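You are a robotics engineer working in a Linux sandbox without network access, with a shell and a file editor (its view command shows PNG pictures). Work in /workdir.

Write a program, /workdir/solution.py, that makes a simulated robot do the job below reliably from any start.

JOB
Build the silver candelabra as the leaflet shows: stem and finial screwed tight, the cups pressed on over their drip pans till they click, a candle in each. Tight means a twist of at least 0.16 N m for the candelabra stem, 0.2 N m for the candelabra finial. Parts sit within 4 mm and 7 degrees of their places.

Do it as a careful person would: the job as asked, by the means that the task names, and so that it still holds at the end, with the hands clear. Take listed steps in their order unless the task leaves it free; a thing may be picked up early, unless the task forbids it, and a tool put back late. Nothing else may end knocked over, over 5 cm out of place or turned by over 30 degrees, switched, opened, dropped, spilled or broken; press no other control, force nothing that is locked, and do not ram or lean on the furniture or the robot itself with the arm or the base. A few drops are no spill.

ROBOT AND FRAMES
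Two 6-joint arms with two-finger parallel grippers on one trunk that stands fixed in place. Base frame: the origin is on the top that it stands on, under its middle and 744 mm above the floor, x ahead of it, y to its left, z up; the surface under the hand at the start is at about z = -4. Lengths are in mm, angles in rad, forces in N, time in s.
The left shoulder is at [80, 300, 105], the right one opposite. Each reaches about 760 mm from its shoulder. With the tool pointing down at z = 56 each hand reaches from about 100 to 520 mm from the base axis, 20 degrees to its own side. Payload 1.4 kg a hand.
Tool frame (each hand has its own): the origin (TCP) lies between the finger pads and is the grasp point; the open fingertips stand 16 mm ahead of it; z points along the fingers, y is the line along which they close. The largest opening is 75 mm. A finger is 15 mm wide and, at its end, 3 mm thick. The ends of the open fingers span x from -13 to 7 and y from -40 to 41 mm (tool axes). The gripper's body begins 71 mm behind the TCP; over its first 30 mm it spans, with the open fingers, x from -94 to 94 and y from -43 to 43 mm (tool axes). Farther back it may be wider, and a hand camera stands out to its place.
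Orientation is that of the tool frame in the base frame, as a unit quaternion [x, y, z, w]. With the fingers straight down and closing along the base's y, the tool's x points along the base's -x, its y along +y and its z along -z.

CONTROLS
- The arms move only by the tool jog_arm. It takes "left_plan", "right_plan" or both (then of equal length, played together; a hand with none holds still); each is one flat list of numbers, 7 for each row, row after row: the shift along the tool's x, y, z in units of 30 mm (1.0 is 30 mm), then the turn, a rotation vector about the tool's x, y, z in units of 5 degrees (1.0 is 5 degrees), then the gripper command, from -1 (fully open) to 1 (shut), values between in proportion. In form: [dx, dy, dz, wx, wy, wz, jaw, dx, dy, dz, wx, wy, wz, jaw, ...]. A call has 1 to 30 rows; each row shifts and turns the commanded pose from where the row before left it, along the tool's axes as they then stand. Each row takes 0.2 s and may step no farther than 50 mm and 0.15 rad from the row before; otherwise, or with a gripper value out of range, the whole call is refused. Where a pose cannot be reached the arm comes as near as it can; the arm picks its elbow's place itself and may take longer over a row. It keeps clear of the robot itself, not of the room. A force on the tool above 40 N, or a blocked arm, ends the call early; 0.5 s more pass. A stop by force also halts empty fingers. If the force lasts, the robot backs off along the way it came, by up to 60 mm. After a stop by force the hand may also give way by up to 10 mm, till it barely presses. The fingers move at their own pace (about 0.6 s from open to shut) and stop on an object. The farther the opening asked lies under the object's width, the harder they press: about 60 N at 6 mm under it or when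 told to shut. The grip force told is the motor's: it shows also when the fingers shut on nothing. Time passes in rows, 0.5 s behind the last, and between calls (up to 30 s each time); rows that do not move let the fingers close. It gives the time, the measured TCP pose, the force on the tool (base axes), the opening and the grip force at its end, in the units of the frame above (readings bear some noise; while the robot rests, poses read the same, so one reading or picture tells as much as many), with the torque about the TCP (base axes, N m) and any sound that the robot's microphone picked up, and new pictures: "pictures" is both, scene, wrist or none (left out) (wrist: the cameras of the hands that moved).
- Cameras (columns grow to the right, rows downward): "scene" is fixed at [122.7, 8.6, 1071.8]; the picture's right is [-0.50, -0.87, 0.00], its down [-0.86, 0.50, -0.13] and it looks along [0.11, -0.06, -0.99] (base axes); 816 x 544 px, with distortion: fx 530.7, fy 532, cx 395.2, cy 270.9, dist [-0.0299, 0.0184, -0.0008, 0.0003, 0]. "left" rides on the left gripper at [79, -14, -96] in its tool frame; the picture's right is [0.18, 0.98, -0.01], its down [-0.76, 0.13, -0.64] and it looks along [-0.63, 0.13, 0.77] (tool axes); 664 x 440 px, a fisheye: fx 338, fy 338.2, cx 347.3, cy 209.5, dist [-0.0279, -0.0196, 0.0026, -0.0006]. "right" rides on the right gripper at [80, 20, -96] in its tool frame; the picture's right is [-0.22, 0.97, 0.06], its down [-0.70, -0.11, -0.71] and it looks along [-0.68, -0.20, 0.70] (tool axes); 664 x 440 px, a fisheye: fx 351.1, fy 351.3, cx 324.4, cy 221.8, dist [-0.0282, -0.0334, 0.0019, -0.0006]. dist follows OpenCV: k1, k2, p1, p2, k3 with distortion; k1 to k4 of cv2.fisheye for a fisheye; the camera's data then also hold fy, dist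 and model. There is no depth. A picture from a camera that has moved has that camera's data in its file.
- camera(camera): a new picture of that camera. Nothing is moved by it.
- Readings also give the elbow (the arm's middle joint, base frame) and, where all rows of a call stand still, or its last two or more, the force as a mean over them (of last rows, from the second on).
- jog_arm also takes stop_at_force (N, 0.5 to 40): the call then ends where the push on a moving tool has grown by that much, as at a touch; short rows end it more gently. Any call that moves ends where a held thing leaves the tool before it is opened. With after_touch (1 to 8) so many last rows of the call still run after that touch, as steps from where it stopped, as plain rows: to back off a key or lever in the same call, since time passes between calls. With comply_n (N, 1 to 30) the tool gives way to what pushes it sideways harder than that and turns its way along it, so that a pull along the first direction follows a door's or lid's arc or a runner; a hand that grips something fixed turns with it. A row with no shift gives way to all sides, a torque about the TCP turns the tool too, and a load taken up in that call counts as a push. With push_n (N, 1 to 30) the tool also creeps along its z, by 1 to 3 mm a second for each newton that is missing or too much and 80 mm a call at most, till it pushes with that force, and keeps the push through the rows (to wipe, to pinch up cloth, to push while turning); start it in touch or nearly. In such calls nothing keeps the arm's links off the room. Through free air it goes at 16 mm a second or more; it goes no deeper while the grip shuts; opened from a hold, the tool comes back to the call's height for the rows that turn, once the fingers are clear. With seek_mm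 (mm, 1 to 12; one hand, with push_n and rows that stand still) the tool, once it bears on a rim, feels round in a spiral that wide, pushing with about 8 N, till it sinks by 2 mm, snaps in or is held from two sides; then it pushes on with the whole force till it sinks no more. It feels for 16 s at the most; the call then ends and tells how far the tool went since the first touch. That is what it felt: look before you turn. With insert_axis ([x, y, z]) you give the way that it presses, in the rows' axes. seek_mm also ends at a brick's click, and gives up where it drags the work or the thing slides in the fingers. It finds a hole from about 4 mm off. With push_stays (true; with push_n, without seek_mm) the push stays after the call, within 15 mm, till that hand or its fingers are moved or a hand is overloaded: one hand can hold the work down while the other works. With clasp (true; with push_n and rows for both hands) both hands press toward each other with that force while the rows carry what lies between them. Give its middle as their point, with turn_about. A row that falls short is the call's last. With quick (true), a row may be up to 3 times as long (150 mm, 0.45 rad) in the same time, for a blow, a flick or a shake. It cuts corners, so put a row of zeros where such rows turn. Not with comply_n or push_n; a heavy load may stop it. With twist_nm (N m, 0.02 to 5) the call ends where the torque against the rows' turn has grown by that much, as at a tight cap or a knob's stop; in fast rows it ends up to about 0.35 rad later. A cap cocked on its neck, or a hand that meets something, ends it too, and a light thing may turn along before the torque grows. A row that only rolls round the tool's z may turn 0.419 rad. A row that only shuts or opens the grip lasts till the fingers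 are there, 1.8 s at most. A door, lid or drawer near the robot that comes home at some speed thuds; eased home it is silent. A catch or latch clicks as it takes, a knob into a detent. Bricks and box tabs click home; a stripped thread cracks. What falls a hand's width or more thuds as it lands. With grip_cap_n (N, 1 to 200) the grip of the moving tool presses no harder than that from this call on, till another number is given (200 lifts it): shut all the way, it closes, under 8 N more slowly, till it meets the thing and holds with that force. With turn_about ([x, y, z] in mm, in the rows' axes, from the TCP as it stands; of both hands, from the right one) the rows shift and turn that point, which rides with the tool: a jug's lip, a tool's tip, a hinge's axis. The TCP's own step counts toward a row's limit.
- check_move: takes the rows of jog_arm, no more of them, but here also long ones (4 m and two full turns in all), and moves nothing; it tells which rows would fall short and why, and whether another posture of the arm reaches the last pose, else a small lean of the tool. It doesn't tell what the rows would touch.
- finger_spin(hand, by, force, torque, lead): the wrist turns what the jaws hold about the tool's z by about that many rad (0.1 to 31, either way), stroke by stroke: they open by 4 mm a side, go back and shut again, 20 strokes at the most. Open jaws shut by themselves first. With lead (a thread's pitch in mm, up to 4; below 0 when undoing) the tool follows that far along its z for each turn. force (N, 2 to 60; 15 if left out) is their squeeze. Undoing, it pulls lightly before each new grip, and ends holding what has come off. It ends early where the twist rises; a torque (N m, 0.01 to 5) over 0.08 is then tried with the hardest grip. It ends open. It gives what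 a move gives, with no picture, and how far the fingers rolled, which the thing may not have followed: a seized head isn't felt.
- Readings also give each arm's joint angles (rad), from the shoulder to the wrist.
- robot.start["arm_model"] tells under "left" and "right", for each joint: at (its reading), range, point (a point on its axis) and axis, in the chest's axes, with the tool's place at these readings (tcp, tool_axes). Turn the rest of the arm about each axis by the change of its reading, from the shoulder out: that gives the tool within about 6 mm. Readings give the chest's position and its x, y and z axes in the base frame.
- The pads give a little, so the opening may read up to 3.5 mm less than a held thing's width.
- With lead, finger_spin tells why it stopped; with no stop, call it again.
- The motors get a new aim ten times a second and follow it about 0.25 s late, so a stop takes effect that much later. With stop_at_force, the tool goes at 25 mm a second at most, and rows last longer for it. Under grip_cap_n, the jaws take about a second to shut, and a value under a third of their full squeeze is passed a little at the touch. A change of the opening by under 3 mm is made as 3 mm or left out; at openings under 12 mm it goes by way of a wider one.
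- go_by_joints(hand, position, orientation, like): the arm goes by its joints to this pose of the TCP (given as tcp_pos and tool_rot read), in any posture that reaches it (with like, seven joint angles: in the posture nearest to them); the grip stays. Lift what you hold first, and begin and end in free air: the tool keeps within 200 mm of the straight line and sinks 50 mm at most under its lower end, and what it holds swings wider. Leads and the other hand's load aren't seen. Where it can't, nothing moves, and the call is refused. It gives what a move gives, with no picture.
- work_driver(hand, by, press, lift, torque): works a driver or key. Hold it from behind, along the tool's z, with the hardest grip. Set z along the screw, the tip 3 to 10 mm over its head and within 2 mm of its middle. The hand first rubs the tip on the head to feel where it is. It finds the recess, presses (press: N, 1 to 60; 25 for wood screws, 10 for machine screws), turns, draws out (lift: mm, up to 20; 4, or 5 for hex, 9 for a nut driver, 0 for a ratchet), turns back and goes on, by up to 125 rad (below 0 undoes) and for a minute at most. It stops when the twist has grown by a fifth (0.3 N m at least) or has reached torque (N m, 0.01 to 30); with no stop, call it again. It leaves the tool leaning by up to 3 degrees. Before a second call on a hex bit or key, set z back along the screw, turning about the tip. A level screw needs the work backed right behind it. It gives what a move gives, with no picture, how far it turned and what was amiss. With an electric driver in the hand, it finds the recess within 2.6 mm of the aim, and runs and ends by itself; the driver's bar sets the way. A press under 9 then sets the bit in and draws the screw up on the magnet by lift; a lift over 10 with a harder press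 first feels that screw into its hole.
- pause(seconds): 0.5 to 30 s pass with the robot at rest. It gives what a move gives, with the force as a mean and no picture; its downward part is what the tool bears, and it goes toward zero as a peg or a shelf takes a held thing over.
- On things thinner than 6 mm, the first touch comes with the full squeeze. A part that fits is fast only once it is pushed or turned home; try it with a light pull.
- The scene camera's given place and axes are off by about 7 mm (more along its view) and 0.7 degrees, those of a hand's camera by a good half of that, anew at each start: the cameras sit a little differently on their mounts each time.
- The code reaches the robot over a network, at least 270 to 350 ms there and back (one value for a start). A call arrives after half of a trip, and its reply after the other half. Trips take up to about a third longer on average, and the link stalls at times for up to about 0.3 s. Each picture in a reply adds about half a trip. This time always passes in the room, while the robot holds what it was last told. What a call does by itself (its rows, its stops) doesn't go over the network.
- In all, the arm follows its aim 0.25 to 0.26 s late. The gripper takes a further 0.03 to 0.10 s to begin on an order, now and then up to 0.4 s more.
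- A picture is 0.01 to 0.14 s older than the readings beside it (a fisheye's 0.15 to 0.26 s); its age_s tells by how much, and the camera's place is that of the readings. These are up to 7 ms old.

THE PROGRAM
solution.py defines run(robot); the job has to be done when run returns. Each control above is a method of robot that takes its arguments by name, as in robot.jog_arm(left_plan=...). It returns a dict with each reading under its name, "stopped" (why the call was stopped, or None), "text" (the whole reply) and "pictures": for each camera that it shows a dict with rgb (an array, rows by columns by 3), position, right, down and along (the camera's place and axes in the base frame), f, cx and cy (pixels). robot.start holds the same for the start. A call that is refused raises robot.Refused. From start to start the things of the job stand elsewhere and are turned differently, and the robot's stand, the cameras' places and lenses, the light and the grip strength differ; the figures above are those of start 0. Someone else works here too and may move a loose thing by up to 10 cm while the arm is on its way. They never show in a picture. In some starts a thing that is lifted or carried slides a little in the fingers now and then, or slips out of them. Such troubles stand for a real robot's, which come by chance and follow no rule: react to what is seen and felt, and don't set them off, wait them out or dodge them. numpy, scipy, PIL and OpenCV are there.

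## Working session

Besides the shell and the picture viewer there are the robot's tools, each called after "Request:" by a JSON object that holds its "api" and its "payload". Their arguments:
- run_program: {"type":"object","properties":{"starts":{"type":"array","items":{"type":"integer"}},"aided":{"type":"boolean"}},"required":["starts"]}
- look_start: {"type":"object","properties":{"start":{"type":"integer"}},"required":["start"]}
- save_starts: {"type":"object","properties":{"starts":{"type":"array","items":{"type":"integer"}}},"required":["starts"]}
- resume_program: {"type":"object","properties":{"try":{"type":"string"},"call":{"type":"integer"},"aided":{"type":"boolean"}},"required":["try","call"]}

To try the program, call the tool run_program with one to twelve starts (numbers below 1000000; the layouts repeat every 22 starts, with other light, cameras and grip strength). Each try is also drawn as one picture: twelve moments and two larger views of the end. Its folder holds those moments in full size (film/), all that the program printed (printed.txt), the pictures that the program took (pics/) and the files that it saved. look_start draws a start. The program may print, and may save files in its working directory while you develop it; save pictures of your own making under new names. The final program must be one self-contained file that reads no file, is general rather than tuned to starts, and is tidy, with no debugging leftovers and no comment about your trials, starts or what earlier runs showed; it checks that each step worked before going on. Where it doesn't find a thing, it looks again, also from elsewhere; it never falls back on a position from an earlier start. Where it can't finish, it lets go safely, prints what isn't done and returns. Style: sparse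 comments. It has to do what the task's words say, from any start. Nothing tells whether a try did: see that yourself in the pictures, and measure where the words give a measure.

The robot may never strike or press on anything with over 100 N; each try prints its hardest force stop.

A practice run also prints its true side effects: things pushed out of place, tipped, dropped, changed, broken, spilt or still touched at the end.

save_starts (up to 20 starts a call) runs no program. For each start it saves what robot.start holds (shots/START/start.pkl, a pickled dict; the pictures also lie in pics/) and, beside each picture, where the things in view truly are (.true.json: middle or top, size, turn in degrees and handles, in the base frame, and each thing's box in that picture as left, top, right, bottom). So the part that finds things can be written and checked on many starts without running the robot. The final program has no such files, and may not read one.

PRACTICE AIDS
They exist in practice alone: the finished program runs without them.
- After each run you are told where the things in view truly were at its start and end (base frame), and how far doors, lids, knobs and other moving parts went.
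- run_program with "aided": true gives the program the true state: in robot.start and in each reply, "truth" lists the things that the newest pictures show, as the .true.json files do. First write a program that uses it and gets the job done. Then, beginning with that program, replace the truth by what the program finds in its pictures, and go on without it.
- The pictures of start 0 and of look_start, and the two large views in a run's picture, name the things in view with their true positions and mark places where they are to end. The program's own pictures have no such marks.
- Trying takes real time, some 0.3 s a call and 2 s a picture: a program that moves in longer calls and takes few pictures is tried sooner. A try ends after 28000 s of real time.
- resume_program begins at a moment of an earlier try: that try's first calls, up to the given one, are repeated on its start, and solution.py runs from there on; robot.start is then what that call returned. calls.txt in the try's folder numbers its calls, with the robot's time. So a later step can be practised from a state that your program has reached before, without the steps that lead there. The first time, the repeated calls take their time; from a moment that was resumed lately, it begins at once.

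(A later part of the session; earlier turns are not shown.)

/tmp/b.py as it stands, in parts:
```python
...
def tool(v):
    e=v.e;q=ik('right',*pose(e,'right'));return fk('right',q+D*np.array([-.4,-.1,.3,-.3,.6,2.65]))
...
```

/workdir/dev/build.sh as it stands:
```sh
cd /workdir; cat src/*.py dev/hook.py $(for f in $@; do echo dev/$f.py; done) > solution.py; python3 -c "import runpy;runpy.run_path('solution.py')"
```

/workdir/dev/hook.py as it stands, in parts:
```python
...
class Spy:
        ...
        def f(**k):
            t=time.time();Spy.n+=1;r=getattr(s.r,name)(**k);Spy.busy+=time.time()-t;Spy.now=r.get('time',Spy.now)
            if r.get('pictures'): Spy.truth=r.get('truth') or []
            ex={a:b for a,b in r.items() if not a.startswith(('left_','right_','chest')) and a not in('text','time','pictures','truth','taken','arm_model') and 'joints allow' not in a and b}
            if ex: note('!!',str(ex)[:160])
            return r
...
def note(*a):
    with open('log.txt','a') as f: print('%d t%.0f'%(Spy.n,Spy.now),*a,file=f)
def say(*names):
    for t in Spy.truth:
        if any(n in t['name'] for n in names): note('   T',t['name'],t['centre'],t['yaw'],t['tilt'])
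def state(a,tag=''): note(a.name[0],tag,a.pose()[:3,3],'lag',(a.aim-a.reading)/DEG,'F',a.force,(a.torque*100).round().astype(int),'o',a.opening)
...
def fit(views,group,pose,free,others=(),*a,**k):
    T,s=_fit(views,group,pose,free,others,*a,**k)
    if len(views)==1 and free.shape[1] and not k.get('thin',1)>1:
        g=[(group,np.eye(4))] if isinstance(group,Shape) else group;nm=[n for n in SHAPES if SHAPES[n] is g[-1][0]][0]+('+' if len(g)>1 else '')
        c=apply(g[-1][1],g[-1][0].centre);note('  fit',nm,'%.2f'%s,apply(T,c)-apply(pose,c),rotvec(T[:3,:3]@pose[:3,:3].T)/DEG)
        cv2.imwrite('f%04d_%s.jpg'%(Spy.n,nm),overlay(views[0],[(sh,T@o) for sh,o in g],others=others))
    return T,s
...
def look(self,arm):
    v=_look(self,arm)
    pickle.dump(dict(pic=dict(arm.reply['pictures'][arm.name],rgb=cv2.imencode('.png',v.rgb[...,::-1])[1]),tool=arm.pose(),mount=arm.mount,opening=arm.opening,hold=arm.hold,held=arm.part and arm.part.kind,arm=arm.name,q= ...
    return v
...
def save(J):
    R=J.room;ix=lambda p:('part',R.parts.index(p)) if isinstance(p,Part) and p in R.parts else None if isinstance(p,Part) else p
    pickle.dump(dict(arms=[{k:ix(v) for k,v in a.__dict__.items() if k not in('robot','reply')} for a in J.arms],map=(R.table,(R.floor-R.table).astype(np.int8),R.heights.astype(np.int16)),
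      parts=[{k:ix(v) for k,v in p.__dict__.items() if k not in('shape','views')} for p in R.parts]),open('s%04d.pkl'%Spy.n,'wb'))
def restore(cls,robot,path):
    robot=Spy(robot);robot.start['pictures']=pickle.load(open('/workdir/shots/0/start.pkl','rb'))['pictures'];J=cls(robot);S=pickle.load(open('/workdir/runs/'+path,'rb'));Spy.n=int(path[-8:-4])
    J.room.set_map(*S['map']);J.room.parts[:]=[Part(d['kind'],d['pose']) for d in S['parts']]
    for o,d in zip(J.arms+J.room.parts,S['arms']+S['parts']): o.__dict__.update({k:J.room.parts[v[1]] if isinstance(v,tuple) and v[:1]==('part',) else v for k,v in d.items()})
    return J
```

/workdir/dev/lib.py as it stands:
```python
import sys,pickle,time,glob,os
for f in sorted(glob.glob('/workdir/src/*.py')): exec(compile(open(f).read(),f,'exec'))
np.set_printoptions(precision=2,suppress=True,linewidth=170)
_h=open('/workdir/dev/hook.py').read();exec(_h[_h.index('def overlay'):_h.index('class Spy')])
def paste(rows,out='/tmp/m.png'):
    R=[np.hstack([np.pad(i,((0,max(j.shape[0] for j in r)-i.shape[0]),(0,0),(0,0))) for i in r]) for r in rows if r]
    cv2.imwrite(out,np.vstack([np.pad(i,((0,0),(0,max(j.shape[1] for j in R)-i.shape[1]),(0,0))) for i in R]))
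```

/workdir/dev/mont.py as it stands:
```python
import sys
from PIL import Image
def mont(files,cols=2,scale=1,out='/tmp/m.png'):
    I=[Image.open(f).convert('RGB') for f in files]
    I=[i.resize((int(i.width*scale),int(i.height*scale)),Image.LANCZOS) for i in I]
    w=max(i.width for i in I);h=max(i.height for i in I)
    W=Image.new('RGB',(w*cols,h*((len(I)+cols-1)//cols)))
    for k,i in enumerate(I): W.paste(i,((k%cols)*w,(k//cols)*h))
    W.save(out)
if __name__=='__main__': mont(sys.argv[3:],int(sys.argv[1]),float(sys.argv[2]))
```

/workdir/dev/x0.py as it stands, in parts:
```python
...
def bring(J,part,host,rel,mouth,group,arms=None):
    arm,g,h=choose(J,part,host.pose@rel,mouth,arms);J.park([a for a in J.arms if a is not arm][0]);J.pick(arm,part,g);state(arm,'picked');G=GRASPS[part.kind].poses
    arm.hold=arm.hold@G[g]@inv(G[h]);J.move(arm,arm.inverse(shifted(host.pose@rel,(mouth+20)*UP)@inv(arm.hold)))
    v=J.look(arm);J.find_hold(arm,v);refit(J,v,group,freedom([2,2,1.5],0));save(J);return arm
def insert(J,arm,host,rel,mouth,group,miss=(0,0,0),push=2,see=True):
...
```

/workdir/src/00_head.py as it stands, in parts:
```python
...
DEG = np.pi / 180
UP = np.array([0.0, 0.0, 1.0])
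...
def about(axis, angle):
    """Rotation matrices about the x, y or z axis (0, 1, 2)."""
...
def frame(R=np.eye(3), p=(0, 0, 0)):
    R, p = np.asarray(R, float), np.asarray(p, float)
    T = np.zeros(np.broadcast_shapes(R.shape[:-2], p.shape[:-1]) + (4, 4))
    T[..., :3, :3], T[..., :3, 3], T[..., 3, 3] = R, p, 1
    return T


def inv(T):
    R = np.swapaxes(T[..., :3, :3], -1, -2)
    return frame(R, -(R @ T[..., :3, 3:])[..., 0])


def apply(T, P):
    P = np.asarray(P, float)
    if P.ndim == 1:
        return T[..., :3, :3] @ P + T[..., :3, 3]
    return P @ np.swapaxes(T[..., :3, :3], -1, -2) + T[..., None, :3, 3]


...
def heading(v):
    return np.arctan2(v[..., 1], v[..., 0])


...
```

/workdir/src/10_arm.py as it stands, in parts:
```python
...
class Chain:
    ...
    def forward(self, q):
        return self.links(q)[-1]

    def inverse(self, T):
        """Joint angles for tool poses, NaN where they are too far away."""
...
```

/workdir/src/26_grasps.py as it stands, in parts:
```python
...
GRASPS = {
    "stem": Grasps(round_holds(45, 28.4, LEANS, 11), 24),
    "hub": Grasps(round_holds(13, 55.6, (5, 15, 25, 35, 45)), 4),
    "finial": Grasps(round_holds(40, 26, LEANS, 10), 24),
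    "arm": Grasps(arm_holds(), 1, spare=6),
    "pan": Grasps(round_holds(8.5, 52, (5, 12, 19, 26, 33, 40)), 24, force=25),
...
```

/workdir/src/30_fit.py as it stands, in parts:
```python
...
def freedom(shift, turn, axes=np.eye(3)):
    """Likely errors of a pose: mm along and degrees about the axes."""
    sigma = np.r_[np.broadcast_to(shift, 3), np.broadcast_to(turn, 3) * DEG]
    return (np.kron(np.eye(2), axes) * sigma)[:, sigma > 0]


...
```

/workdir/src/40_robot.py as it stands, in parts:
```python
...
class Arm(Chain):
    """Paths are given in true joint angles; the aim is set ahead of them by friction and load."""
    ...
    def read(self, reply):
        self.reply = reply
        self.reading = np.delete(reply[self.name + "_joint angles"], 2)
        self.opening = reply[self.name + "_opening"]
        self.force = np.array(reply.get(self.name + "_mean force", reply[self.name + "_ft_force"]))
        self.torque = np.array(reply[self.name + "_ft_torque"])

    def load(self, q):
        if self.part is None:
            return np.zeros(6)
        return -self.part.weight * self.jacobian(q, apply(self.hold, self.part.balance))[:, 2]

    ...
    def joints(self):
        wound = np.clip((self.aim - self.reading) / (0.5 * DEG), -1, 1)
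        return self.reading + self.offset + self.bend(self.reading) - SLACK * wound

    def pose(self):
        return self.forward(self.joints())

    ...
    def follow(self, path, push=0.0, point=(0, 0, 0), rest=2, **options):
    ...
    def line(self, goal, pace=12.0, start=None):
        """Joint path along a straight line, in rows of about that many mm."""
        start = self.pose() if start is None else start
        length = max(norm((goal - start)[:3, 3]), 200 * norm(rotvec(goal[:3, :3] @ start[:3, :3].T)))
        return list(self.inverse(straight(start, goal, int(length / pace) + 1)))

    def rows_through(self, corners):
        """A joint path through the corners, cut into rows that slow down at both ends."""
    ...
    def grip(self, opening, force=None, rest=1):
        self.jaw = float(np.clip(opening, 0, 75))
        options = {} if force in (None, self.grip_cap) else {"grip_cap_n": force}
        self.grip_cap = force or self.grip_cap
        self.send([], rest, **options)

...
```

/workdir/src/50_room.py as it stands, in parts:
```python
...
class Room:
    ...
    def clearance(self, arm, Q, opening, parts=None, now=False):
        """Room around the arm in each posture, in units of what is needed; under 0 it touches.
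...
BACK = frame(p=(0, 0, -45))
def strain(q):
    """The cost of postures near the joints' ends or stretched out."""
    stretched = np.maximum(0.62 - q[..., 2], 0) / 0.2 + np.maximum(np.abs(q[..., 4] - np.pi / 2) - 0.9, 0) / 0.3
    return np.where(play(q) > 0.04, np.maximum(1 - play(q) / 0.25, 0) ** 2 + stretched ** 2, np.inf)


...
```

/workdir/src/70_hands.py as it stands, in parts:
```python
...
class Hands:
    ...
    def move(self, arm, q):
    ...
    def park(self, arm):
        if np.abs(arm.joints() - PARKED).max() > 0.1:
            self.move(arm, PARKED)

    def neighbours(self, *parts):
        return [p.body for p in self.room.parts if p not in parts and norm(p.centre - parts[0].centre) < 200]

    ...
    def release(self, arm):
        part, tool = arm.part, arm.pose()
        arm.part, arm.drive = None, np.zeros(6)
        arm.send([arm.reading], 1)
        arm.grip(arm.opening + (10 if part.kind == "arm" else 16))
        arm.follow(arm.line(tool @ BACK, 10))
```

Request:
{"api": "resume_program", "payload": {"try": "012_start0", "call": 88, "aided": true}}

```text
start 0: the program crashed; ended at 332 s after 39 calls; force stops 0; side effects: none; picture: runs/015_start0/film.png
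truly, at the start (base frame, mm): candelabra foot middle [420.0, -33.0, 19.0], turned -105.0 degrees; candelabra hub middle [129.0, -17.0, 7.0], turned -159.0 degrees; candelabra arm middle [308.0, 127.0, 9.0], turned 5.0 degrees; drip pan middle [222.0, -205.0, 17.0], turned 53.0 degrees; red candle middle [224.0, -328.0, 51.0], turned 178.0 degrees; candelabra arm middle [220.0, 199.0, 11.0], turned -106.0 degrees; drip pan middle [302.0, -203.0, 17.0], turned 6.0 degrees; red candle middle [307.0, -355.0, 51.0], turned -177.0 degrees; candelabra arm middle [297.0, 265.0, 15.0], turned -109.0 degrees; drip pan middle [382.0, -200.0, 17.0], turned -7.0 degrees; red candle middle [387.0, -352.0, 51.0], turned 108.0 degrees; candelabra arm middle [617.0, 263.0, 5.0], turned -153.0 degrees; drip pan middle [462.0, -197.0, 17.0], turned 87.0 degrees; red candle middle [467.0, -349.0, 51.0], turned -44.0 degrees; candelabra stem middle [441.0, 84.0, 11.0], turned -153.0 degrees; candelabra finial middle [156.0, 282.0, 9.0], turned 59.0 degrees
truly, at the end (base frame, mm): candelabra foot middle [421.0, -19.0, 19.0], turned -105.0 degrees; candelabra hub middle [420.0, -19.0, 126.0], turned 81.0 degrees; candelabra arm middle [308.0, 127.0, 9.0], turned 5.0 degrees; drip pan middle [222.0, -205.0, 17.0], turned 53.0 degrees; red candle middle [224.0, -328.0, 51.0], turned 178.0 degrees; candelabra arm middle [220.0, 199.0, 11.0], turned -106.0 degrees; drip pan middle [302.0, -203.0, 17.0], turned 6.0 degrees; red candle middle [307.0, -355.0, 51.0], turned -177.0 degrees; candelabra arm middle [297.0, 265.0, 15.0], turned -109.0 degrees; drip pan middle [382.0, -200.0, 17.0], turned -7.0 degrees; red candle middle [387.0, -352.0, 51.0], turned 108.0 degrees; candelabra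 arm middle [617.0, 263.0, 5.0], turned -153.0 degrees; drip pan middle [462.0, -197.0, 17.0], turned 87.0 degrees; red candle middle [467.0, -349.0, 51.0], turned -44.0 degrees; candelabra stem middle [420.0, -19.0, 89.0], turned 66.0 degrees; candelabra finial middle [156.0, 282.0, 9.0], turned 59.0 degrees
Traceback (most recent call last):
  File "solution.py", line 1043, in run
    arm=bring(J,fin,hub,rel,7.5,g);insert(J,arm,hub,rel,7.5,g);fin.pose=arm.pose()@arm.hold;J.release(arm);v=J.look(arm);say('hub','finial');save(J)
  File "solution.py", line 1012, in bring
    arm,g,h=choose(J,part,host.pose@rel,mouth,arms);J.park([a for a in J.arms if a is not arm][0]);J.pick(arm,part,g);state(arm,'picked');G=GRASPS[part.kind].poses
                                                                                                   ~~~~~~^^^^^^^^^^^^
  File "solution.py", line 911, in pick
    arm.follow(arm.line(tool, 8), rest=1)
    ~~~~~~~~~~^^^^^^^^^^^^^^^^^^^^^^^^^^^
  File "solution.py", line 666, in follow
    self.send(aims, rest, **options)
    ~~~~~~~~~^^^^^^^^^^^^^^^^^^^^^^^
  File "solution.py", line 657, in send
    raise Failed(f"the {self.name} arm stopped: {trouble}")
<run_path>.Failed: the left arm stopped: row 5 (row 5: the arm would meet the robot's body; short by 4.0 mm and 0.0 rad)
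```

```bash
cd /workdir && cut -c1-170 runs/015_start0/log.txt | head -70; ls runs/015_start0; python3 dev/mont.py 5 0.9 runs/015_start0/f0*.jpg
```

```text
89 t253 hub right pick 0.0 both 1.7 6 [-0.8  0.1 -0.6  0.6 -0.1 -0.8]
92 t261   fit hub 0.40 [-1.8  2.9  3.8] [ 1.1 -0.2 -0.5]
98 t271   fit hub 0.39 [3.2 1.8 0.5] [0.2 0.6 1. ]
98 t271 r picked [136.5 -19.1  60.1] lag [ 1.  -0.9 -0.7 -0.4 -0.   0.8] F [ 0.6 -0.4 -2.9] [4 0 5] o 55.5
100 t278   fit hub 0.40 [ 0.1 -0.  -0. ] [ 0.   0.6 -0. ]
100 t278   fit stem+ 0.40 [ 2.3 -0.8  0.8] [0. 0. 0.]
106 t288 trim 5 [ 2.3 -0.5  3.1]
107 t289   fit hub 0.40 [-0.1  0.1  0. ] [ 0.1 -0.2 -0.1]
107 t289   fit stem+ 0.32 [-1.7  1.5  0.9] [0. 0. 0.]
107 t289    T candelabra hub [424.0, -21.0, 153.0] 79.0 1
107 t289    T candelabra stem [421.0, -19.0, 89.0] 65.0 0
112 t297 trim 5 [ 3.5 -2.9  2.9]
113 t299    shoulder [ 4.6 -2.9 21.3] tilt [ 0.   0.5 -1. ] F [-3.6 -3.1 -2.4]
114 t300    r0.0 [ 3.9 -1.9 21.9] tilt [ 0.6 -0.2 -0.5] F [1.9 3.  4.9]
115 t304    r2.0 [ 3.  -4.  22.6] tilt [-0.2  0.4 -0.7] F [-2.8 -3.8 -3.3]
116 t308    r4.0 [ 0.7 -0.3 18.2] tilt [ 0.4  1.1 -0.3] F [-2.9 -3.3 -3.1]
117 t310    r0.0 [ 0.8 -0.1  9.4] tilt [ 0.2  1.2 -0.5] F [2.1 3.4 0.8]
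118 t311    r0.0 [ 0.5 -0.3  1.3] tilt [-0.   1.1 -0.5] F [2.9 4.8 1.6]
119 t313    r0.0 [ 1.  -0.6  0.4] tilt [ 0.4  0.3 -0.3] F [1.6 2.8 3.5]
123 t319    T candelabra hub [420.0, -19.0, 126.0] 81.0 0
123 t319    T candelabra stem [420.0, -19.0, 89.0] 66.0 0
123 t319   fit hub 0.44 [-1.4  0.2  0.9] [-0.  -0.   0.1]
123 t319 finial left pick 6.3 both 7.2 8 [-0.5  0.1 -0.8  0.8 -0.1 -0.6]
123 t319 finial right pick 7.4 both 8.2 6 [-0.6  0.1 -0.8  0.8 -0.1 -0.6]
126 t330   fit finial 0.26 [-0.3 -0.5 -0.1] [ 0.4 -0.3 -1.1]
127 t332 !! {'left hand out of reach, approached as far as the arm can': "row 5 (row 5: the arm would meet the robot's body; short by 4.0 mm and 0.0 rad)"}
calls.txt
f0092_hub.jpg
f0098_hub.jpg
f0100_hub.jpg
f0100_stem+.jpg
f0107_hub.jpg
f0107_stem+.jpg
f0123_hub.jpg
f0126_finial.jpg
film
film.png
log.txt
pics
printed.txt
s0100.pkl
s0123.pkl
solution.py
v0092.pkl
v0098.pkl
v0100.pkl
v0107.pkl
v0123.pkl
v0126.pkl
```

View /tmp/m.png

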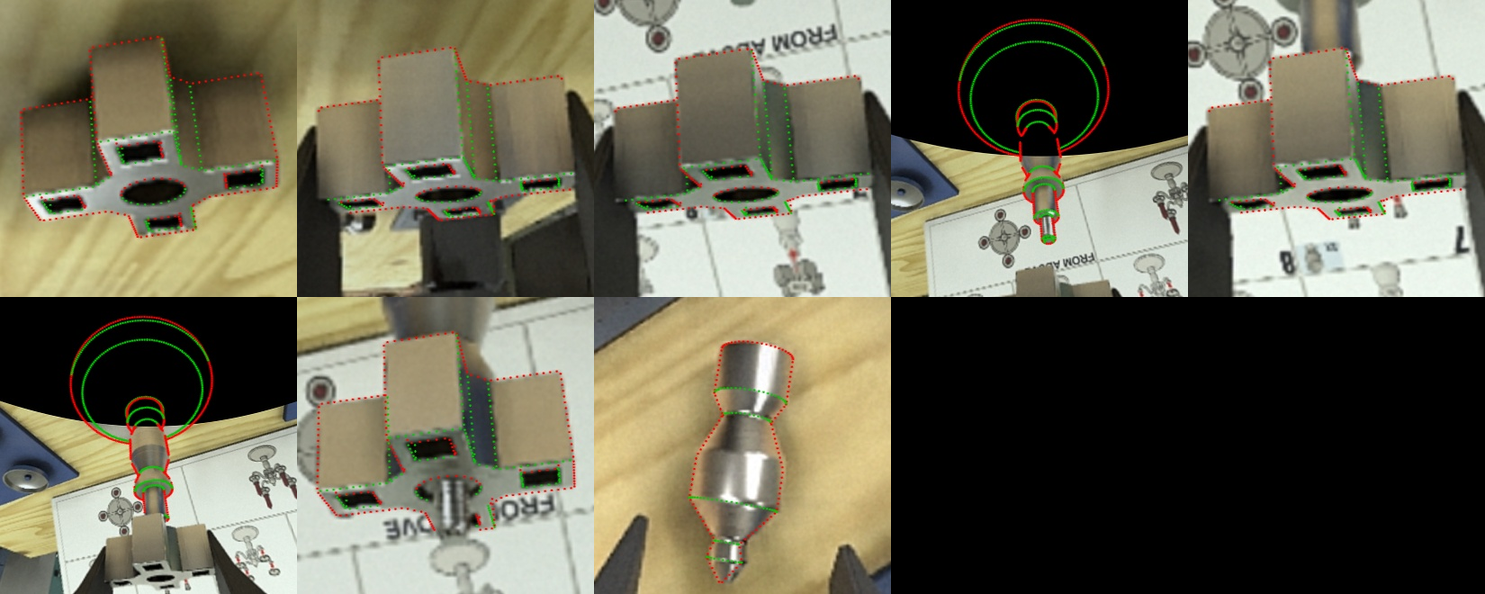

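```bash
cd /workdir && export OMP_NUM_THREADS=1 && cat >> dev/hook.py <<'EOF'
_send=Arm.send
def send(self,aims,rest=2,**o):
    try: _send(self,aims,rest,**o)
    finally:
        with open('sends.pkl','ab') as f: pickle.dump(dict(n=Spy.n,t=Spy.now,h=self.name,aim=self.aim,read=self.reading,q=self.joints(),F=self.force,M=self.torque,o=self.opening,jaw=self.jaw,g=self.reply[self.name+'_grasp_force'],rows=len(aims),rest=rest,held=self.part and self.part.kind),f)
Arm.send=send
EOF
cat >> dev/lib.py <<'EOF'
def sends(run):
    o=[];f=open(glob.glob(f'/workdir/runs/{run}*/sends.pkl')[0],'rb')
    while f.peek(1): o.append(pickle.load(f))
    return o
EOF
cat >> dev/x0.py <<'EOF'
def screw(J,part,host,n=22,arms=None):
    G=GRASPS[part.kind];best=(-99,);A=np.arange(-180,180,5)*DEG
    for a in arms or J.arms:
        az=heading(part.pose[:3,3]-a.base)
        for k in range(len(G.cost)):
            T=frame(about(2,A+az),part.pose[:3,3])@G.poses[k,0];Q=a.inverse(T);ok=strain(Q)<.6
            if not ok.any(): continue
            ok[ok]=J.room.clearance(a,Q[ok],G.width[k]+14)>1
            lab,m=ndimage.label(ok)
            for i in range(1,m+1):
                ix=np.nonzero(lab==i)[0];sc=min(len(ix),36)-4*G.cost[k]
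                if sc>best[0]: best=(sc,a,k,ix,A+az)
    _,a,k,ix,A=best;ix=ix[max(0,(len(ix)-36)//2):][:36];A=A[ix][::-1];note('screw',a.name,k,(A[0]-A[-1])/DEG)
    J.park([b for b in J.arms if b is not a][0]);tool=lambda t,z=0:frame(about(2,t),part.pose[:3,3]+np.multiply.outer(z,UP))@G.poses[k,0]
    a.jaw=G.width[k]+14;mid=A.mean();J.move(a,a.inverse(tool(mid)@BACK));v=J.look(a)
    part.pose,s=fit([v],part.shape,part.pose,freedom(1.5,0),J.neighbours(part));say(part.kind)
    a.follow(a.line(tool(mid),10),rest=0);at=mid;hard=0
    for i in range(n):
        a.follow(a.rows_through(a.inverse(tool(np.linspace(at,A[0],8)))),rest=1);back=a.torque[2];p0=apply(a.pose(),apply(inv(tool(A[0])),part.pose[:3,3]+40*UP))-part.pose[:3,3]
        a.grip(0,200);z=-(A[0]-A)/(2*np.pi)*1.25
        a.follow(a.rows_through(a.inverse(tool(A,z))),1.5,rest=0);tq=a.torque[2]
        note(' stroke',i,'back %.2f tq %.2f'%(back,tq),p0,apply(a.pose(),apply(inv(tool(A[0])),part.pose[:3,3]+40*UP))-part.pose[:3,3],a.force,a.opening)
        a.grip(G.width[k]+14);at=A[-1];hard+=tq>.25
        if hard>2: break
    a.follow(a.line(a.pose()@BACK,10));v=J.look(a);fit([v],part.shape,part.pose,freedom([1,1,4],0),J.neighbours(part));say(part.kind,'foot','hub');save(J)
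EOF
cat > dev/x2.py <<'EOF'
def run(robot):
    J=restore(Hands,robot,'015_start0/s0123.pkl');foot,stem,hub,fin=J.room.parts[:4];L,R=J.arms
    GRASPS['finial'].cost[8:]+=20
    g=[foot,stem,hub];rel=frame(p=27*UP)
    arm=bring(J,fin,hub,rel,7.5,g);insert(J,arm,hub,rel,7.5,g);fin.pose=arm.pose()@arm.hold;J.release(arm);v=J.look(arm);say('hub','finial');fin.pose=hub.pose@rel;save(J)
    GRASPS['finial'].cost[8:]-=20
    screw(J,fin,hub)
EOF
sh dev/build.sh x0 x2 && python3 dev/mock.py 015_start0/s0123.pkl; grep "pick \|screw" /tmp/mock/log.txt | cut -c1-170 | head
```

```text
123 t0 finial left pick 6.3 both 8.3 6 [-0.6  0.1 -0.8  0.8 -0.1 -0.6]
123 t0 finial right pick 7.4 both 8.2 6 [-0.6  0.1 -0.8  0.8 -0.1 -0.6]
152 t49 screw left 6 130.0Traceback (most recent call last):
  File "/workdir/dev/mock.py", line 22, in <module>
    G['run'](M());print('mock ok')
    ~~~~~~~~^^^^^
  File "/workdir/solution.py", line 1074, in run
    screw(J,fin,hub)
    ~~~~~^^^^^^^^^^^
  File "/workdir/solution.py", line 1067, in screw
    a.follow(a.line(a.pose()@BACK,10));v=J.look(a);fit([v],part.shape,part.pose,freedom([1,1,4],0),J.neighbours(part));say(part.kind,'foot','hub');save(J)
    ~~~~~~~~^^^^^^^^^^^^^^^^^^^^^^^^^^
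  File "/workdir/solution.py", line 661, in follow
    raise Failed("the path is out of reach")
Failed: the path is out of reach
```

```bash
cd /workdir && export OMP_NUM_THREADS=1 && sed -i 's/^    a.follow(a.line(a.pose()@BACK,10));v=J.look(a);fit/    a.follow(a.rows_through(a.inverse(tool(np.linspace(at,mid,8)))),rest=0);a.follow(a.line(a.pose()@BACK,10));v=J.look(a);fit/' dev/x0.py && sed -i 's/rel,7.5,g);insert/rel,7.5,g,[L]);insert/' dev/x2.py && sh dev/build.sh x0 x2 && python3 dev/mock.py 015_start0/s0123.pkl 2>&1 | tail -3
```

```text
mock ok
```

Request:
{"api": "resume_program", "payload": {"try": "015_start0", "call": 123, "aided": true}}

```text
start 0: the program ran to its end; ended at 705 s after 126 calls; force stops 0; side effects: none; picture: runs/016_start0/film.png
truly, at the start (base frame, mm): candelabra foot middle [420.0, -33.0, 19.0], turned -105.0 degrees; candelabra hub middle [129.0, -17.0, 7.0], turned -159.0 degrees; candelabra arm middle [308.0, 127.0, 9.0], turned 5.0 degrees; drip pan middle [222.0, -205.0, 17.0], turned 53.0 degrees; red candle middle [224.0, -328.0, 51.0], turned 178.0 degrees; candelabra arm middle [220.0, 199.0, 11.0], turned -106.0 degrees; drip pan middle [302.0, -203.0, 17.0], turned 6.0 degrees; red candle middle [307.0, -355.0, 51.0], turned -177.0 degrees; candelabra arm middle [297.0, 265.0, 15.0], turned -109.0 degrees; drip pan middle [382.0, -200.0, 17.0], turned -7.0 degrees; red candle middle [387.0, -352.0, 51.0], turned 108.0 degrees; candelabra arm middle [617.0, 263.0, 5.0], turned -153.0 degrees; drip pan middle [462.0, -197.0, 17.0], turned 87.0 degrees; red candle middle [467.0, -349.0, 51.0], turned -44.0 degrees; candelabra stem middle [441.0, 84.0, 11.0], turned -153.0 degrees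; candelabra finial middle [156.0, 282.0, 9.0], turned 59.0 degrees
truly, at the end (base frame, mm): candelabra foot middle [421.0, -19.0, 19.0], turned -105.0 degrees; candelabra hub middle [420.0, -19.0, 126.0], turned 81.0 degrees; candelabra arm middle [308.0, 127.0, 9.0], turned 5.0 degrees; drip pan middle [222.0, -205.0, 17.0], turned 53.0 degrees; red candle middle [224.0, -328.0, 51.0], turned 178.0 degrees; candelabra arm middle [217.0, 199.0, 9.0], turned -108.0 degrees; drip pan middle [302.0, -203.0, 17.0], turned 2.0 degrees; red candle middle [307.0, -355.0, 51.0], turned -177.0 degrees; candelabra arm middle [299.0, 266.0, 16.0], turned -111.0 degrees; drip pan middle [382.0, -200.0, 17.0], turned -7.0 degrees; red candle middle [387.0, -352.0, 51.0], turned 108.0 degrees; candelabra arm middle [617.0, 263.0, 5.0], turned -153.0 degrees; drip pan middle [462.0, -197.0, 17.0], turned 87.0 degrees; red candle middle [467.0, -349.0, 51.0], turned -44.0 degrees; candelabra stem middle [421.0, -19.0, 89.0], turned 66.0 degrees; candelabra finial middle [342.0, -187.0, 17.0], turned 159.0 degrees
```

```bash
cd /workdir && cut -c1-150 runs/016_start0/log.txt | head -36; python3 dev/mont.py 5 0.8 runs/016_start0/f0*.jpg
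```

```text
123 t0 finial left pick 6.3 both 8.3 6 [-0.6  0.1 -0.8  0.8 -0.1 -0.6]
126 t330   fit finial 0.25 [-0.3 -0.9  0.9] [ 0.1 -0.  -1.1]
132 t341   fit finial 0.39 [ 0.4  1.6 -0.7] [-2.3 -4.   2.5]
132 t341 l picked [167.3 278.3  60.9] lag [ 0.7 -1.2 -0.5  1.  -0.7  1.7] F [-0.7 -0.1 -2.2] [-1 -2  2] o 25.5
134 t346   fit finial 0.44 [-0.8 -0.   0.8] [ 1.9  4.1 -0.1]
134 t346   fit hub+ 0.38 [-2.  -1.  -1.8] [0. 0. 0.]
140 t356 trim 5 [ 1.1  0.8 -0.7]
141 t357   fit finial 0.45 [ 0.1 -0.1 -0.1] [-0.2 -0.5 -0.2]
141 t357   fit hub+ 0.39 [ 1.6  2.2 -0.3] [0. 0. 0.]
141 t357    T candelabra hub [420.0, -19.0, 126.0] 81.0 0
141 t357    T candelabra finial [420.0, -20.0, 189.0] 143.0 1
146 t365 trim 5 [-1.1 -1.5 -0.4]
147 t367    shoulder [-2.6 -5.9  7. ] tilt [-1.3  2.7 -3.4] F [-1.6  1.3  0.2]
148 t368    r0.0 [-0.1 -5.2  6.9] tilt [-1.5  0.4 -1.3] F [ 1.7 -1.8  4.3]
149 t372    r2.0 [ 0.3 -4.7  6.9] tilt [-1.   0.7 -1.7] F [ 1.3 -3.   4.3]
150 t376    r4.0 [ 0.2 -4.7  7.8] tilt [-0.9  0.5 -1.8] F [ 1.1 -2.8  3.1]
151 t380    r6.0 [ 0.8 -4.4  6.8] tilt [-0.4  0.8 -1.7] F [ 1.3 -2.6  3.8]
154 t385 !! {'heard': 'thud'}
155 t386    T candelabra hub [420.0, -19.0, 126.0] 81.0 0
155 t386    T candelabra finial [342.0, -187.0, 17.0] 159.0 85
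155 t386 screw left 6 130.0
157 t390   fit finial 0.07 [ 0.4  1.6 -3.3] [0. 0. 0.]
157 t390    T candelabra finial [342.0, -187.0, 17.0] 159.0 85
161 t402  stroke 0 back -0.04 tq 0.04 [-1.5 -0.3 38.2] [-0.9  0.6 29.2] [-5.4  1.9 -2.3] 0.0
165 t416  stroke 1 back -0.04 tq 0.00 [-1.9 -0.9 39.4] [-1.7  0.7 30. ] [-5.7  0.9 -3.3] 0.0
169 t430  stroke 2 back 0.01 tq 0.03 [-3.9  0.2 37.6] [-3.1  1.  30.9] [-5.9  1.4 -2.9] 0.0
173 t444  stroke 3 back 0.00 tq 0.01 [-2.9  0.4 39.3] [-1.8  1.7 31. ] [-4.8  0.9 -2.3] 0.0
177 t458  stroke 4 back -0.01 tq 0.00 [-5.6  0.8 39.3] [-4.6  1.7 31.3] [-5.1  0.6 -2.1] 0.0
181 t472  stroke 5 back -0.04 tq 0.03 [-4.8  0.1 40.6] [-4.9  1.9 31.9] [-5.9  0.5 -2. ] 0.0
185 t486  stroke 6 back -0.04 tq -0.01 [-6.5  0.4 40.3] [-4.5  1.8 31.2] [-5.5  0.  -2.5] 0.0
189 t500  stroke 7 back -0.03 tq 0.03 [-8.1 -0.1 40. ] [-7.1  1.8 32.1] [-6.   2.3 -2.3] 0.0
193 t514  stroke 8 back 0.01 tq 0.04 [-7.   1.1 40.1] [-6.1  2.6 32.4] [-5.7  1.  -3.3] 0.0
197 t528  stroke 9 back -0.05 tq 0.01 [-8.3  0.7 40.4] [-5.8  1.5 32.9] [-5.5  1.7 -3. ] 0.0
201 t542  stroke 10 back -0.03 tq 0.00 [-9.2  0.9 40.3] [-6.3  2.6 32.9] [-5.4  0.3 -2.2] 0.0
205 t556  stroke 11 back -0.01 tq 0.03 [-9.3  1.  40.7] [-8.3  2.1 32.3] [-4.7  0.7 -2. ] 0.0
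209 t571  stroke 12 back -0.05 tq 0.04 [-10.4   1.5  40. ] [-10.6   3.1  33. ] [-4.6  1.5 -2.8] 0.0
```

View /tmp/m.png

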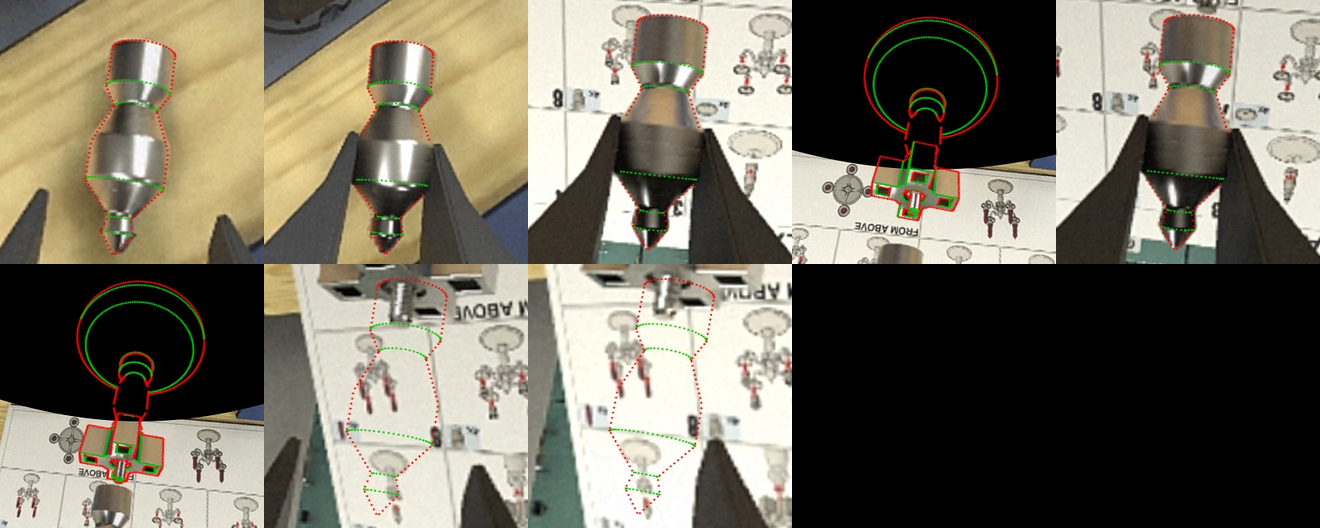

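```bash
cd /workdir && export OMP_NUM_THREADS=1 && python3 - <<'EOF' | cut -c1-170
exec(open('dev/lib.py').read())
S=sends('016');c=Chain('left')
for a,b in zip(S,S[1:]):
    if 134<=b['n']<=151: print(b['n'],'daim',(b['aim']-a['aim'])/DEG,'dread',(b['read']-a['read'])/DEG,'lag',(b['aim']-b['read'])/DEG)
for b in S:
    if b['n'] in range(159,240,12): print(b['n'],'lag',(b['aim']-b['read'])/DEG,b['read']/DEG)
EOF
sed -n '158,163p' runs/016_start0/calls.txt | cut -c1-250
```

```text
134 daim [0. 0. 0. 0. 0. 0.] dread [0. 0. 0. 0. 0. 0.] lag [ 0.46  0.12 -0.74 -1.98  2.8   0.71]
135 daim [  0.75  -8.11  17.7  -15.16   1.25  -3.4 ] dread [  0.29  -5.9   15.7  -14.5    0.86  -2.23] lag [ 0.93 -2.09  1.26 -2.65  3.19 -0.46]
136 daim [-0.87  0.15 -1.31  0.97 -2.43 -1.57] dread [-0.23 -0.23  0.23 -0.29 -0.86 -1.66] lag [ 0.29 -1.71 -0.28 -1.39  1.61 -0.37]
137 daim [-0.27 -0.59  0.06 -0.1  -1.04 -0.79] dread [-0.06 -0.52  0.    0.   -1.03 -0.92] lag [ 0.07 -1.78 -0.22 -1.49  1.61 -0.25]
138 daim [-0.04  0.88 -0.13  0.1   0.81  2.09] dread [-0.11  0.    0.    0.    0.    0.97] lag [ 0.15 -0.9  -0.35 -1.39  2.42  0.86]
139 daim [-0.16  0.19 -0.05  0.05  0.93 -0.63] dread [-0.11  0.11  0.    0.    0.23  0.  ] lag [ 0.1  -0.83 -0.4  -1.35  3.12  0.23]
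140 daim [-0.11 -0.73 -0.03  0.01  0.49 -0.11] dread [-0.17 -0.11  0.    0.    0.4  -0.06] lag [ 0.15 -1.45 -0.42 -1.33  3.21  0.18]
141 daim [0. 0. 0. 0. 0. 0.] dread [0. 0. 0. 0. 0. 0.] lag [ 0.15 -1.45 -0.42 -1.33  3.21  0.18]
142 daim [-0.2  -0.01 -0.01  0.02 -2.47 -2.26] dread [-0.29  0.    0.    0.   -1.15 -2.01] lag [ 0.24 -1.46 -0.44 -1.32  1.88 -0.07]
143 daim [-0.32 -0.24 -0.01 -0.   -1.33 -0.21] dread [-0.11  0.   -0.11  0.   -1.09 -0.11] lag [ 0.04 -1.69 -0.33 -1.32  1.64 -0.17]
144 daim [-0.05 -0.31  1.13  0.01  0.84  2.33] dread [-0.29 -0.4   0.52  0.    0.11  1.43] lag [ 0.28 -1.61  0.29 -1.31  2.37  0.73]
145 daim [-0.36  0.7  -2.   -0.01 -1.67 -3.04] dread [-0.23  0.    0.    0.   -1.09 -2.01] lag [ 0.14 -0.9  -1.71 -1.33  1.79 -0.31]
146 daim [-0.19  0.19 -0.28 -0.    0.05  2.26] dread [-0.11  0.   -0.29  0.    0.    1.2 ] lag [ 0.07 -0.72 -1.7  -1.33  1.84  0.75]
147 daim [-0.09  2.2   1.26  0.05 -1.53 -0.99] dread [-0.06  0.74  0.    0.   -1.49 -0.34] lag [ 0.04  0.74 -0.44 -1.27  1.8   0.11]
148 daim [ 1.63 -1.89  4.25 -1.7   4.13  2.08] dread [ 1.09 -0.92  2.41 -2.69  3.27  1.32] lag [ 0.58 -0.23  1.4  -0.28  2.66  0.87]
149 daim [-0.87  0.09 -0.99  1.19 -1.56 -1.76] dread [-0.29  0.4  -0.8   0.8  -0.29 -0.8 ] lag [-0.   -0.55  1.21  0.11  1.39 -0.08]
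150 daim [ 0.    0.   -0.01 -0.28 -0.06  0.  ] dread [ 0.06 -0.11  0.06 -0.11  0.11 -0.11] lag [-0.06 -0.43  1.14 -0.06  1.21  0.03]
151 daim [ 0.    0.02 -0.23  0.21  0.    0.  ] dread [ 0.    0.69 -0.97  0.8   0.17  0.  ] lag [-0.06 -1.1   1.89 -0.65  1.04  0.03]
159 lag [ 0.59  1.85 -2.61  2.25  2.38  2.23] [ 53.4   38.27  47.73  78.9  138.88  68.41]
171 lag [ 0.59  2.3  -3.01  2.25  2.67  2.23] [ 53.4   37.82  48.13  78.9  138.6   68.41]
183 lag [ 0.3   2.71 -3.35  1.74  2.67  1.54] [ 53.69  37.41  48.47  79.41 138.6   69.1 ]
195 lag [ 0.19  3.11 -3.98  1.85  2.67  1.54] [ 53.8   37.01  49.1   79.3  138.6   69.1 ]
207 lag [ 0.02  4.02 -5.7   2.65  2.44  1.31] [ 53.97  36.1   50.82  78.5  138.83  69.33]
219 lag [-0.1   4.71 -6.79  3.23  2.44  1.25] [ 54.09  35.41  51.91  77.92 138.83  69.39]
231 lag [-0.33  4.94 -6.67  2.37  2.38  0.62] [ 54.32  35.18  51.8   78.78 138.88  70.02]
158 391.7 s jog_arm
159 395.2 s jog_arm
160 396.5 s jog_arm
161 401.7 s jog_arm
162 403.4 s jog_arm
163 409.1 s jog_arm
```

```bash
cd /workdir && grep -n "jog_arm" -B12 dev/h.py | cut -c1-220 | head -40
```

```text
19-        e={a:b for a,b in r.items() if a!='pictures'};e['h']=h;e['qc']=s.aim.copy();e['pics']={};e['jaw']=s.jaw
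20-        for k,c in (r.get('pictures') or {}).items():
21-            fn='im%03d_%s.png'%(H.n,k);cv2.imwrite(fn,c['rgb'][...,::-1]);e['pics'][k]=dict({a:b for a,b in c.items() if a!='rgb'},file=fn)
22-        H.log.append(e);pickle.dump(H.log,open('log.pkl','wb'))
23-        return r
24-    def rows(s,Ts,tag='',still=2,**k):
25-        rows=[];A=s.forward(s.aim)
26-        for B in list(Ts)+[Ts[-1] if len(Ts) else A]*still:
27-            D=inv(A)@B;m=int(max(norm(D[:3,3])/48,norm(rotvec(D[:3,:3]))/.145))+1
28-            for C in s.forward(np.linspace(s.inverse(A),s.inverse(B),m+1)[1:]):
29-                D=inv(A)@C;rows+=[*D[:3,3]/30,*rotvec(D[:3,:3])/(5*DEG),s.jaw];A=C
30-        s.aim=s.inverse(A);rows=[float(v) for v in rows]
31:        while len(rows)>210: s.call('jog_arm','..',**{s.name+'_plan':rows[:210]});rows=rows[210:]
32:        return s.call('jog_arm',tag,**{s.name+'_plan':rows},**k)
```

```bash
cd /workdir && export OMP_NUM_THREADS=1 && sed -n 8,14p dev/h.py | cut -c1-200; python3 - <<'EOF' | cut -c1-170
exec(open('dev/lib.py').read())
S=sends('016');c=Chain('left')
for b in S[:11]: print(b['n'],b['h'],b['rows'],'lag',(b['aim']-b['read'])/DEG,b['read']/DEG)
L=pickle.load(open('runs/012_start0/log.pkl','rb'))
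for i,e in enumerate(L):
    if i<3 or i>25 and i%8==2: print(i+1,e['h'],(e['qc']-np.delete(e[e['h']+'_joint angles'],2))/DEG,e['qc']/DEG)
EOF
```

```text
    def __init__(s,name,robot):
        super().__init__(name);s.robot=robot;s.read(robot.start);s.aim=s.q.copy();s.jaw=-1;s.dir=np.zeros(6)
    def read(s,r): s.r=r;s.q=np.array(r[s.name+'_joint angles'])[[0,1,3,4,5,6]]
    def true(s): return s.forward(s.q+OFF[s.name])
    def call(s,fn,tag='',**k):
        t=time.time()
        try: r=getattr(s.robot,fn)(**k)
124 right 16 lag [ 0.14 -0.8   0.98 -0.83 -0.44 -0.82] [-40.28 -20.   102.9   54.2   88.98  -2.69]
125 left 18 lag [ 0.33  1.03  0.65  0.72  0.64 -0.38] [ 30.02  11.57 123.42  78.78  96.37 -12.32]
126 left 0 lag [ 0.27  0.63  0.65  0.61  0.64 -0.38] [ 30.08  11.97 123.42  78.9   96.37 -12.32]
127 left 6 lag [-0.5   1.25  1.74 -3.69  0.39 -0.58] [ 29.51  11.97 132.01  71.1   97.57 -13.41]
128 left 1 lag [-0.06  0.36  1.82 -3.89 -0.2   1.61] [ 29.51  11.97 132.18  71.1   98.09 -13.41]
129 left 1 lag [-0.09  1.81  0.9  -6.37 -1.39  1.43] [ 29.51  12.72 131.72  71.22  97.8  -12.49]
130 left 0 lag [ 0.14  0.83  0.9  -4.82 -0.87  1.83] [ 29.28  13.69 131.72  69.67  97.29 -12.89]
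131 left 4 lag [ 0.66 -1.2  -0.5   1.04 -0.74  1.75] [ 29.22   6.99 128.    79.81  97.4  -13.98]
132 left 0 lag [ 0.66 -1.2  -0.5   1.04 -0.74  1.75] [ 29.22   6.99 128.    79.81  97.4  -13.98]
133 left 16 lag [ 0.46  0.12 -0.74 -1.98  2.8   0.71] [ 48.41  21.43  65.78  53.97 115.22  25.61]
134 left 0 lag [ 0.46  0.12 -0.74 -1.98  2.8   0.71] [ 48.41  21.43  65.78  53.97 115.22  25.61]
1 left [ 0.36 -1.2   0.8  -0.5  -0.71 -0.46] [ 25.68  22.98  92.07  38.    68.39 -34.15]
2 left [ 0.36 -1.2   0.69 -0.27 -0.71 -0.35] [ 25.68  22.98  92.07  38.    68.39 -34.15]
3 left [ 0.3   1.37  0.85 -1.56 -0.71  0.35] [ 25.68  28.36 100.66  25.55  68.39 -33.05]
27 right [ 0.17  1.15 -1.09  0.77  0.96  0.73] [ 47.95  24.93  77.52  53.25 128.67  51.21]
35 right [ 0.22  1.32 -1.2   1.17  0.67  0.79] [ 47.95  24.93  77.52  53.25 128.67  51.21]
43 right [ 0.34  1.15 -1.26  0.94  0.56  0.91] [ 47.95  24.93  77.52  53.25 128.67  51.21]
51 right [ 0.45  1.21 -1.2   0.65  0.78  0.91] [ 47.95  24.93  77.52  53.25 128.67  51.21]
59 right [ 0.45  1.15 -0.46  0.25  0.56  0.73] [ 47.95  24.93  77.52  53.25 128.67  51.21]
67 right [ 0.34  1.21 -0.86  0.36  0.67  0.79] [ 47.95  24.93  77.52  53.25 128.67  51.21]
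75 right [ 0.45  1.04 -0.8   0.42  0.67  0.91] [ 47.95  24.93  77.52  53.25 128.67  51.21]
83 right [ 0.63  1.21 -0.46  0.54  0.78  0.73] [ 47.95  24.93  77.52  53.25 128.67  51.21]
```

```bash
cd /workdir && export OMP_NUM_THREADS=1 && cat > dev/x3.py <<'EOF'
import re
def run(robot):
    robot=Spy(robot);J=Hands(robot);a=J.arms[0];q0=a.aim.copy()
    def probe(tag):
        a.send([q0],2);o=[]
        for d in ([-25,0,0],[0,25,0],[0,0,-35]):
            r=robot.r.check_move(left_plan=d+[0,0,0,-1]);o+=re.findall(r'short by ([\d.]+) mm',r['text'])
        note(tag,o,(a.aim-a.reading)/DEG)
    probe('start');probe('again')
    q1=q0+np.array([.3,-.3,-.1,-.3,.5,.7]);go=lambda A,B:a.rows_through(np.array([A,B]))
    for i in range(2): a.send(go(q0,q1)+go(q1,q0),2);probe('one call')
    for i in range(2): a.send(go(q0,q1),3);a.send(go(q1,q0),3);probe('two calls rest3')
    for i in range(2): a.send(go(q0,q1),0);a.send(go(q1,q0),0);probe('two calls rest0')
    for i in range(2): a.grip(0);a.grip(75);probe('grip')
    T=a.forward(q0);a.jaw=0
    for z in (10,-5,-20,-45):
        q2=a.inverse(frame(T[:3,:3],[400,230,z+20]));q3=a.inverse(frame(T[:3,:3],[400,230,45]))
        a.send(go(q0,q3));a.send(list(np.linspace(q3,q2,8)),2);state(a,'press %d'%z);a.send([],2);state(a,'again');a.send(go(q2,q0));probe('after')
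EOF
sh dev/build.sh x3 && python3 dev/mock.py 2>&1 | tail -3
```

```text
mock ok
```

Request:
{"api": "run_program", "payload": {"starts": [0]}}

```text
start 0: the program ran to its end; ended at 114 s after 86 calls; force stops 0; side effects: none; picture: runs/017_start0/film.png
truly, at the start (base frame, mm): candelabra foot middle [420.0, -33.0, 19.0], turned -105.0 degrees; candelabra hub middle [129.0, -17.0, 7.0], turned -159.0 degrees; candelabra arm middle [308.0, 127.0, 9.0], turned 5.0 degrees; drip pan middle [222.0, -205.0, 17.0], turned 53.0 degrees; red candle middle [224.0, -328.0, 51.0], turned 178.0 degrees; candelabra arm middle [220.0, 199.0, 11.0], turned -106.0 degrees; drip pan middle [302.0, -203.0, 17.0], turned 6.0 degrees; red candle middle [307.0, -355.0, 51.0], turned -177.0 degrees; candelabra arm middle [297.0, 265.0, 15.0], turned -109.0 degrees; drip pan middle [382.0, -200.0, 17.0], turned -7.0 degrees; red candle middle [387.0, -352.0, 51.0], turned 108.0 degrees; candelabra arm middle [617.0, 263.0, 5.0], turned -153.0 degrees; drip pan middle [462.0, -197.0, 17.0], turned 87.0 degrees; red candle middle [467.0, -349.0, 51.0], turned -44.0 degrees; candelabra stem middle [441.0, 84.0, 11.0], turned -153.0 degrees; candelabra finial middle [156.0, 282.0, 9.0], turned 59.0 degrees
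truly, at the end (base frame, mm): candelabra foot middle [420.0, -33.0, 19.0], turned -105.0 degrees; candelabra hub middle [129.0, -17.0, 7.0], turned -159.0 degrees; candelabra arm middle [308.0, 127.0, 9.0], turned 5.0 degrees; drip pan middle [222.0, -205.0, 17.0], turned 53.0 degrees; red candle middle [224.0, -328.0, 51.0], turned 178.0 degrees; candelabra arm middle [220.0, 199.0, 11.0], turned -106.0 degrees; drip pan middle [302.0, -203.0, 17.0], turned 6.0 degrees; red candle middle [307.0, -355.0, 51.0], turned -177.0 degrees; candelabra arm middle [297.0, 265.0, 15.0], turned -109.0 degrees; drip pan middle [382.0, -200.0, 17.0], turned -7.0 degrees; red candle middle [387.0, -352.0, 51.0], turned 108.0 degrees; candelabra arm middle [617.0, 263.0, 5.0], turned -153.0 degrees; drip pan middle [462.0, -197.0, 17.0], turned 87.0 degrees; red candle middle [467.0, -349.0, 51.0], turned -44.0 degrees; candelabra stem middle [441.0, 84.0, 11.0], turned -153.0 degrees; candelabra finial middle [156.0, 282.0, 9.0], turned 59.0 degrees
```

```bash
cd /workdir && cut -c1-150 runs/017_start0/log.txt | head -40
```

```text
1 t2 start ['692.0', '520.0', '1015.0'] [-0.1  0.   0.   0.   0.   0. ]
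2 t4 again ['692.0', '520.0', '1015.0'] [-0.1  0.   0.   0.   0.   0. ]
4 t12 one call ['692.0', '520.0', '1014.0'] [-0.4  0.9  0.3  0.8 -0.7 -0.5]
6 t20 one call ['692.0', '520.0', '1015.0'] [-0.4  1.   0.7  0.5 -0.5 -0.3]
9 t30 two calls rest3 ['692.0', '520.0', '1015.0'] [-0.4  1.2  0.6  0.7 -0.5 -0.5]
12 t40 two calls rest3 ['695.0', '520.0', '1015.0'] [-0.5  0.9  0.9  0.5 -0.4 -0.5]
15 t48 two calls rest0 ['692.0', '520.0', '1015.0'] [-0.7  1.1  0.6  0.8 -0.8 -0.6]
18 t57 two calls rest0 ['692.0', '520.0', '1015.0'] [-0.4  1.2  0.5  0.9 -0.6 -0.4]
21 t62 grip ['692.0', '520.0', '1015.0'] [-0.3  0.9  0.6  0.5 -0.5 -0.3]
24 t68 grip ['692.0', '520.0', '1015.0'] [-0.3  0.9  0.6  0.5 -0.5 -0.3]
26 t74 l press 10 [405.6 234.3  37.7] lag [ 0.3  1.1  0.6 -0.  -0.5  0.6] F [0.5 0.4 1.3] [ 2  2 -2] o 0.0
27 t76 l again [405.6 234.3  37.2] lag [ 0.3  1.1  0.5  0.1 -0.5  0.6] F [0.2 1.  1.4] [ 1  6 -4] o 0.0
29 t79 after ['692.0', '520.0', '1015.0'] [-0.3 -0.9 -1.   0.6 -0.4  0. ]
31 t85 l press -5 [405.9 234.6  22.5] lag [ 0.4  0.8  1.  -0.4 -0.4  0.7] F [0.4 0.3 1.3] [ 2  3 -3] o 0.0
32 t87 l again [405.3 234.7  22.1] lag [ 0.4  0.8  0.9 -0.4 -0.4  0.7] F [0.4 0.4 1.5] [ 4  3 -2] o 0.0
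34 t91 after ['696.0', '520.0', '1016.0'] [-0.5 -1.7 -0.5  0.3 -0.4 -0.3]
36 t97 l press -20 [403.8 234.5  18.4] lag [ 0.3  1.7  2.2 -2.8 -0.4  0.7] F [ 2.5  0.2 10.3] [4 4 1] o 0.0
37 t98 l again [403.8 234.5  18.4] lag [ 0.3  1.7  2.2 -2.8 -0.4  0.7] F [ 2.5  0.4 11. ] [ 3 11 -4] o 0.0
39 t102 after ['695.0', '520.0', '1015.0'] [-0.3 -1.8 -0.3  0.5 -0.2  0. ]
41 t108 l press -45 [404.4 233.5  17.4] lag [ 0.3  4.4  3.9 -6.5 -0.2  0.7] F [ 1.1  1.  22.4] [ 4 15 -1] o 0.0
42 t109 l again [404.4 233.5  17.4] lag [ 0.3  4.4  3.9 -6.5 -0.2  0.7] F [ 1.1  1.  23. ] [ 1 12 -1] o 0.0
44 t113 after ['692.0', '520.0', '1012.0'] [-0.2 -1.5 -1.1  0.9  0.4  0.1]
```

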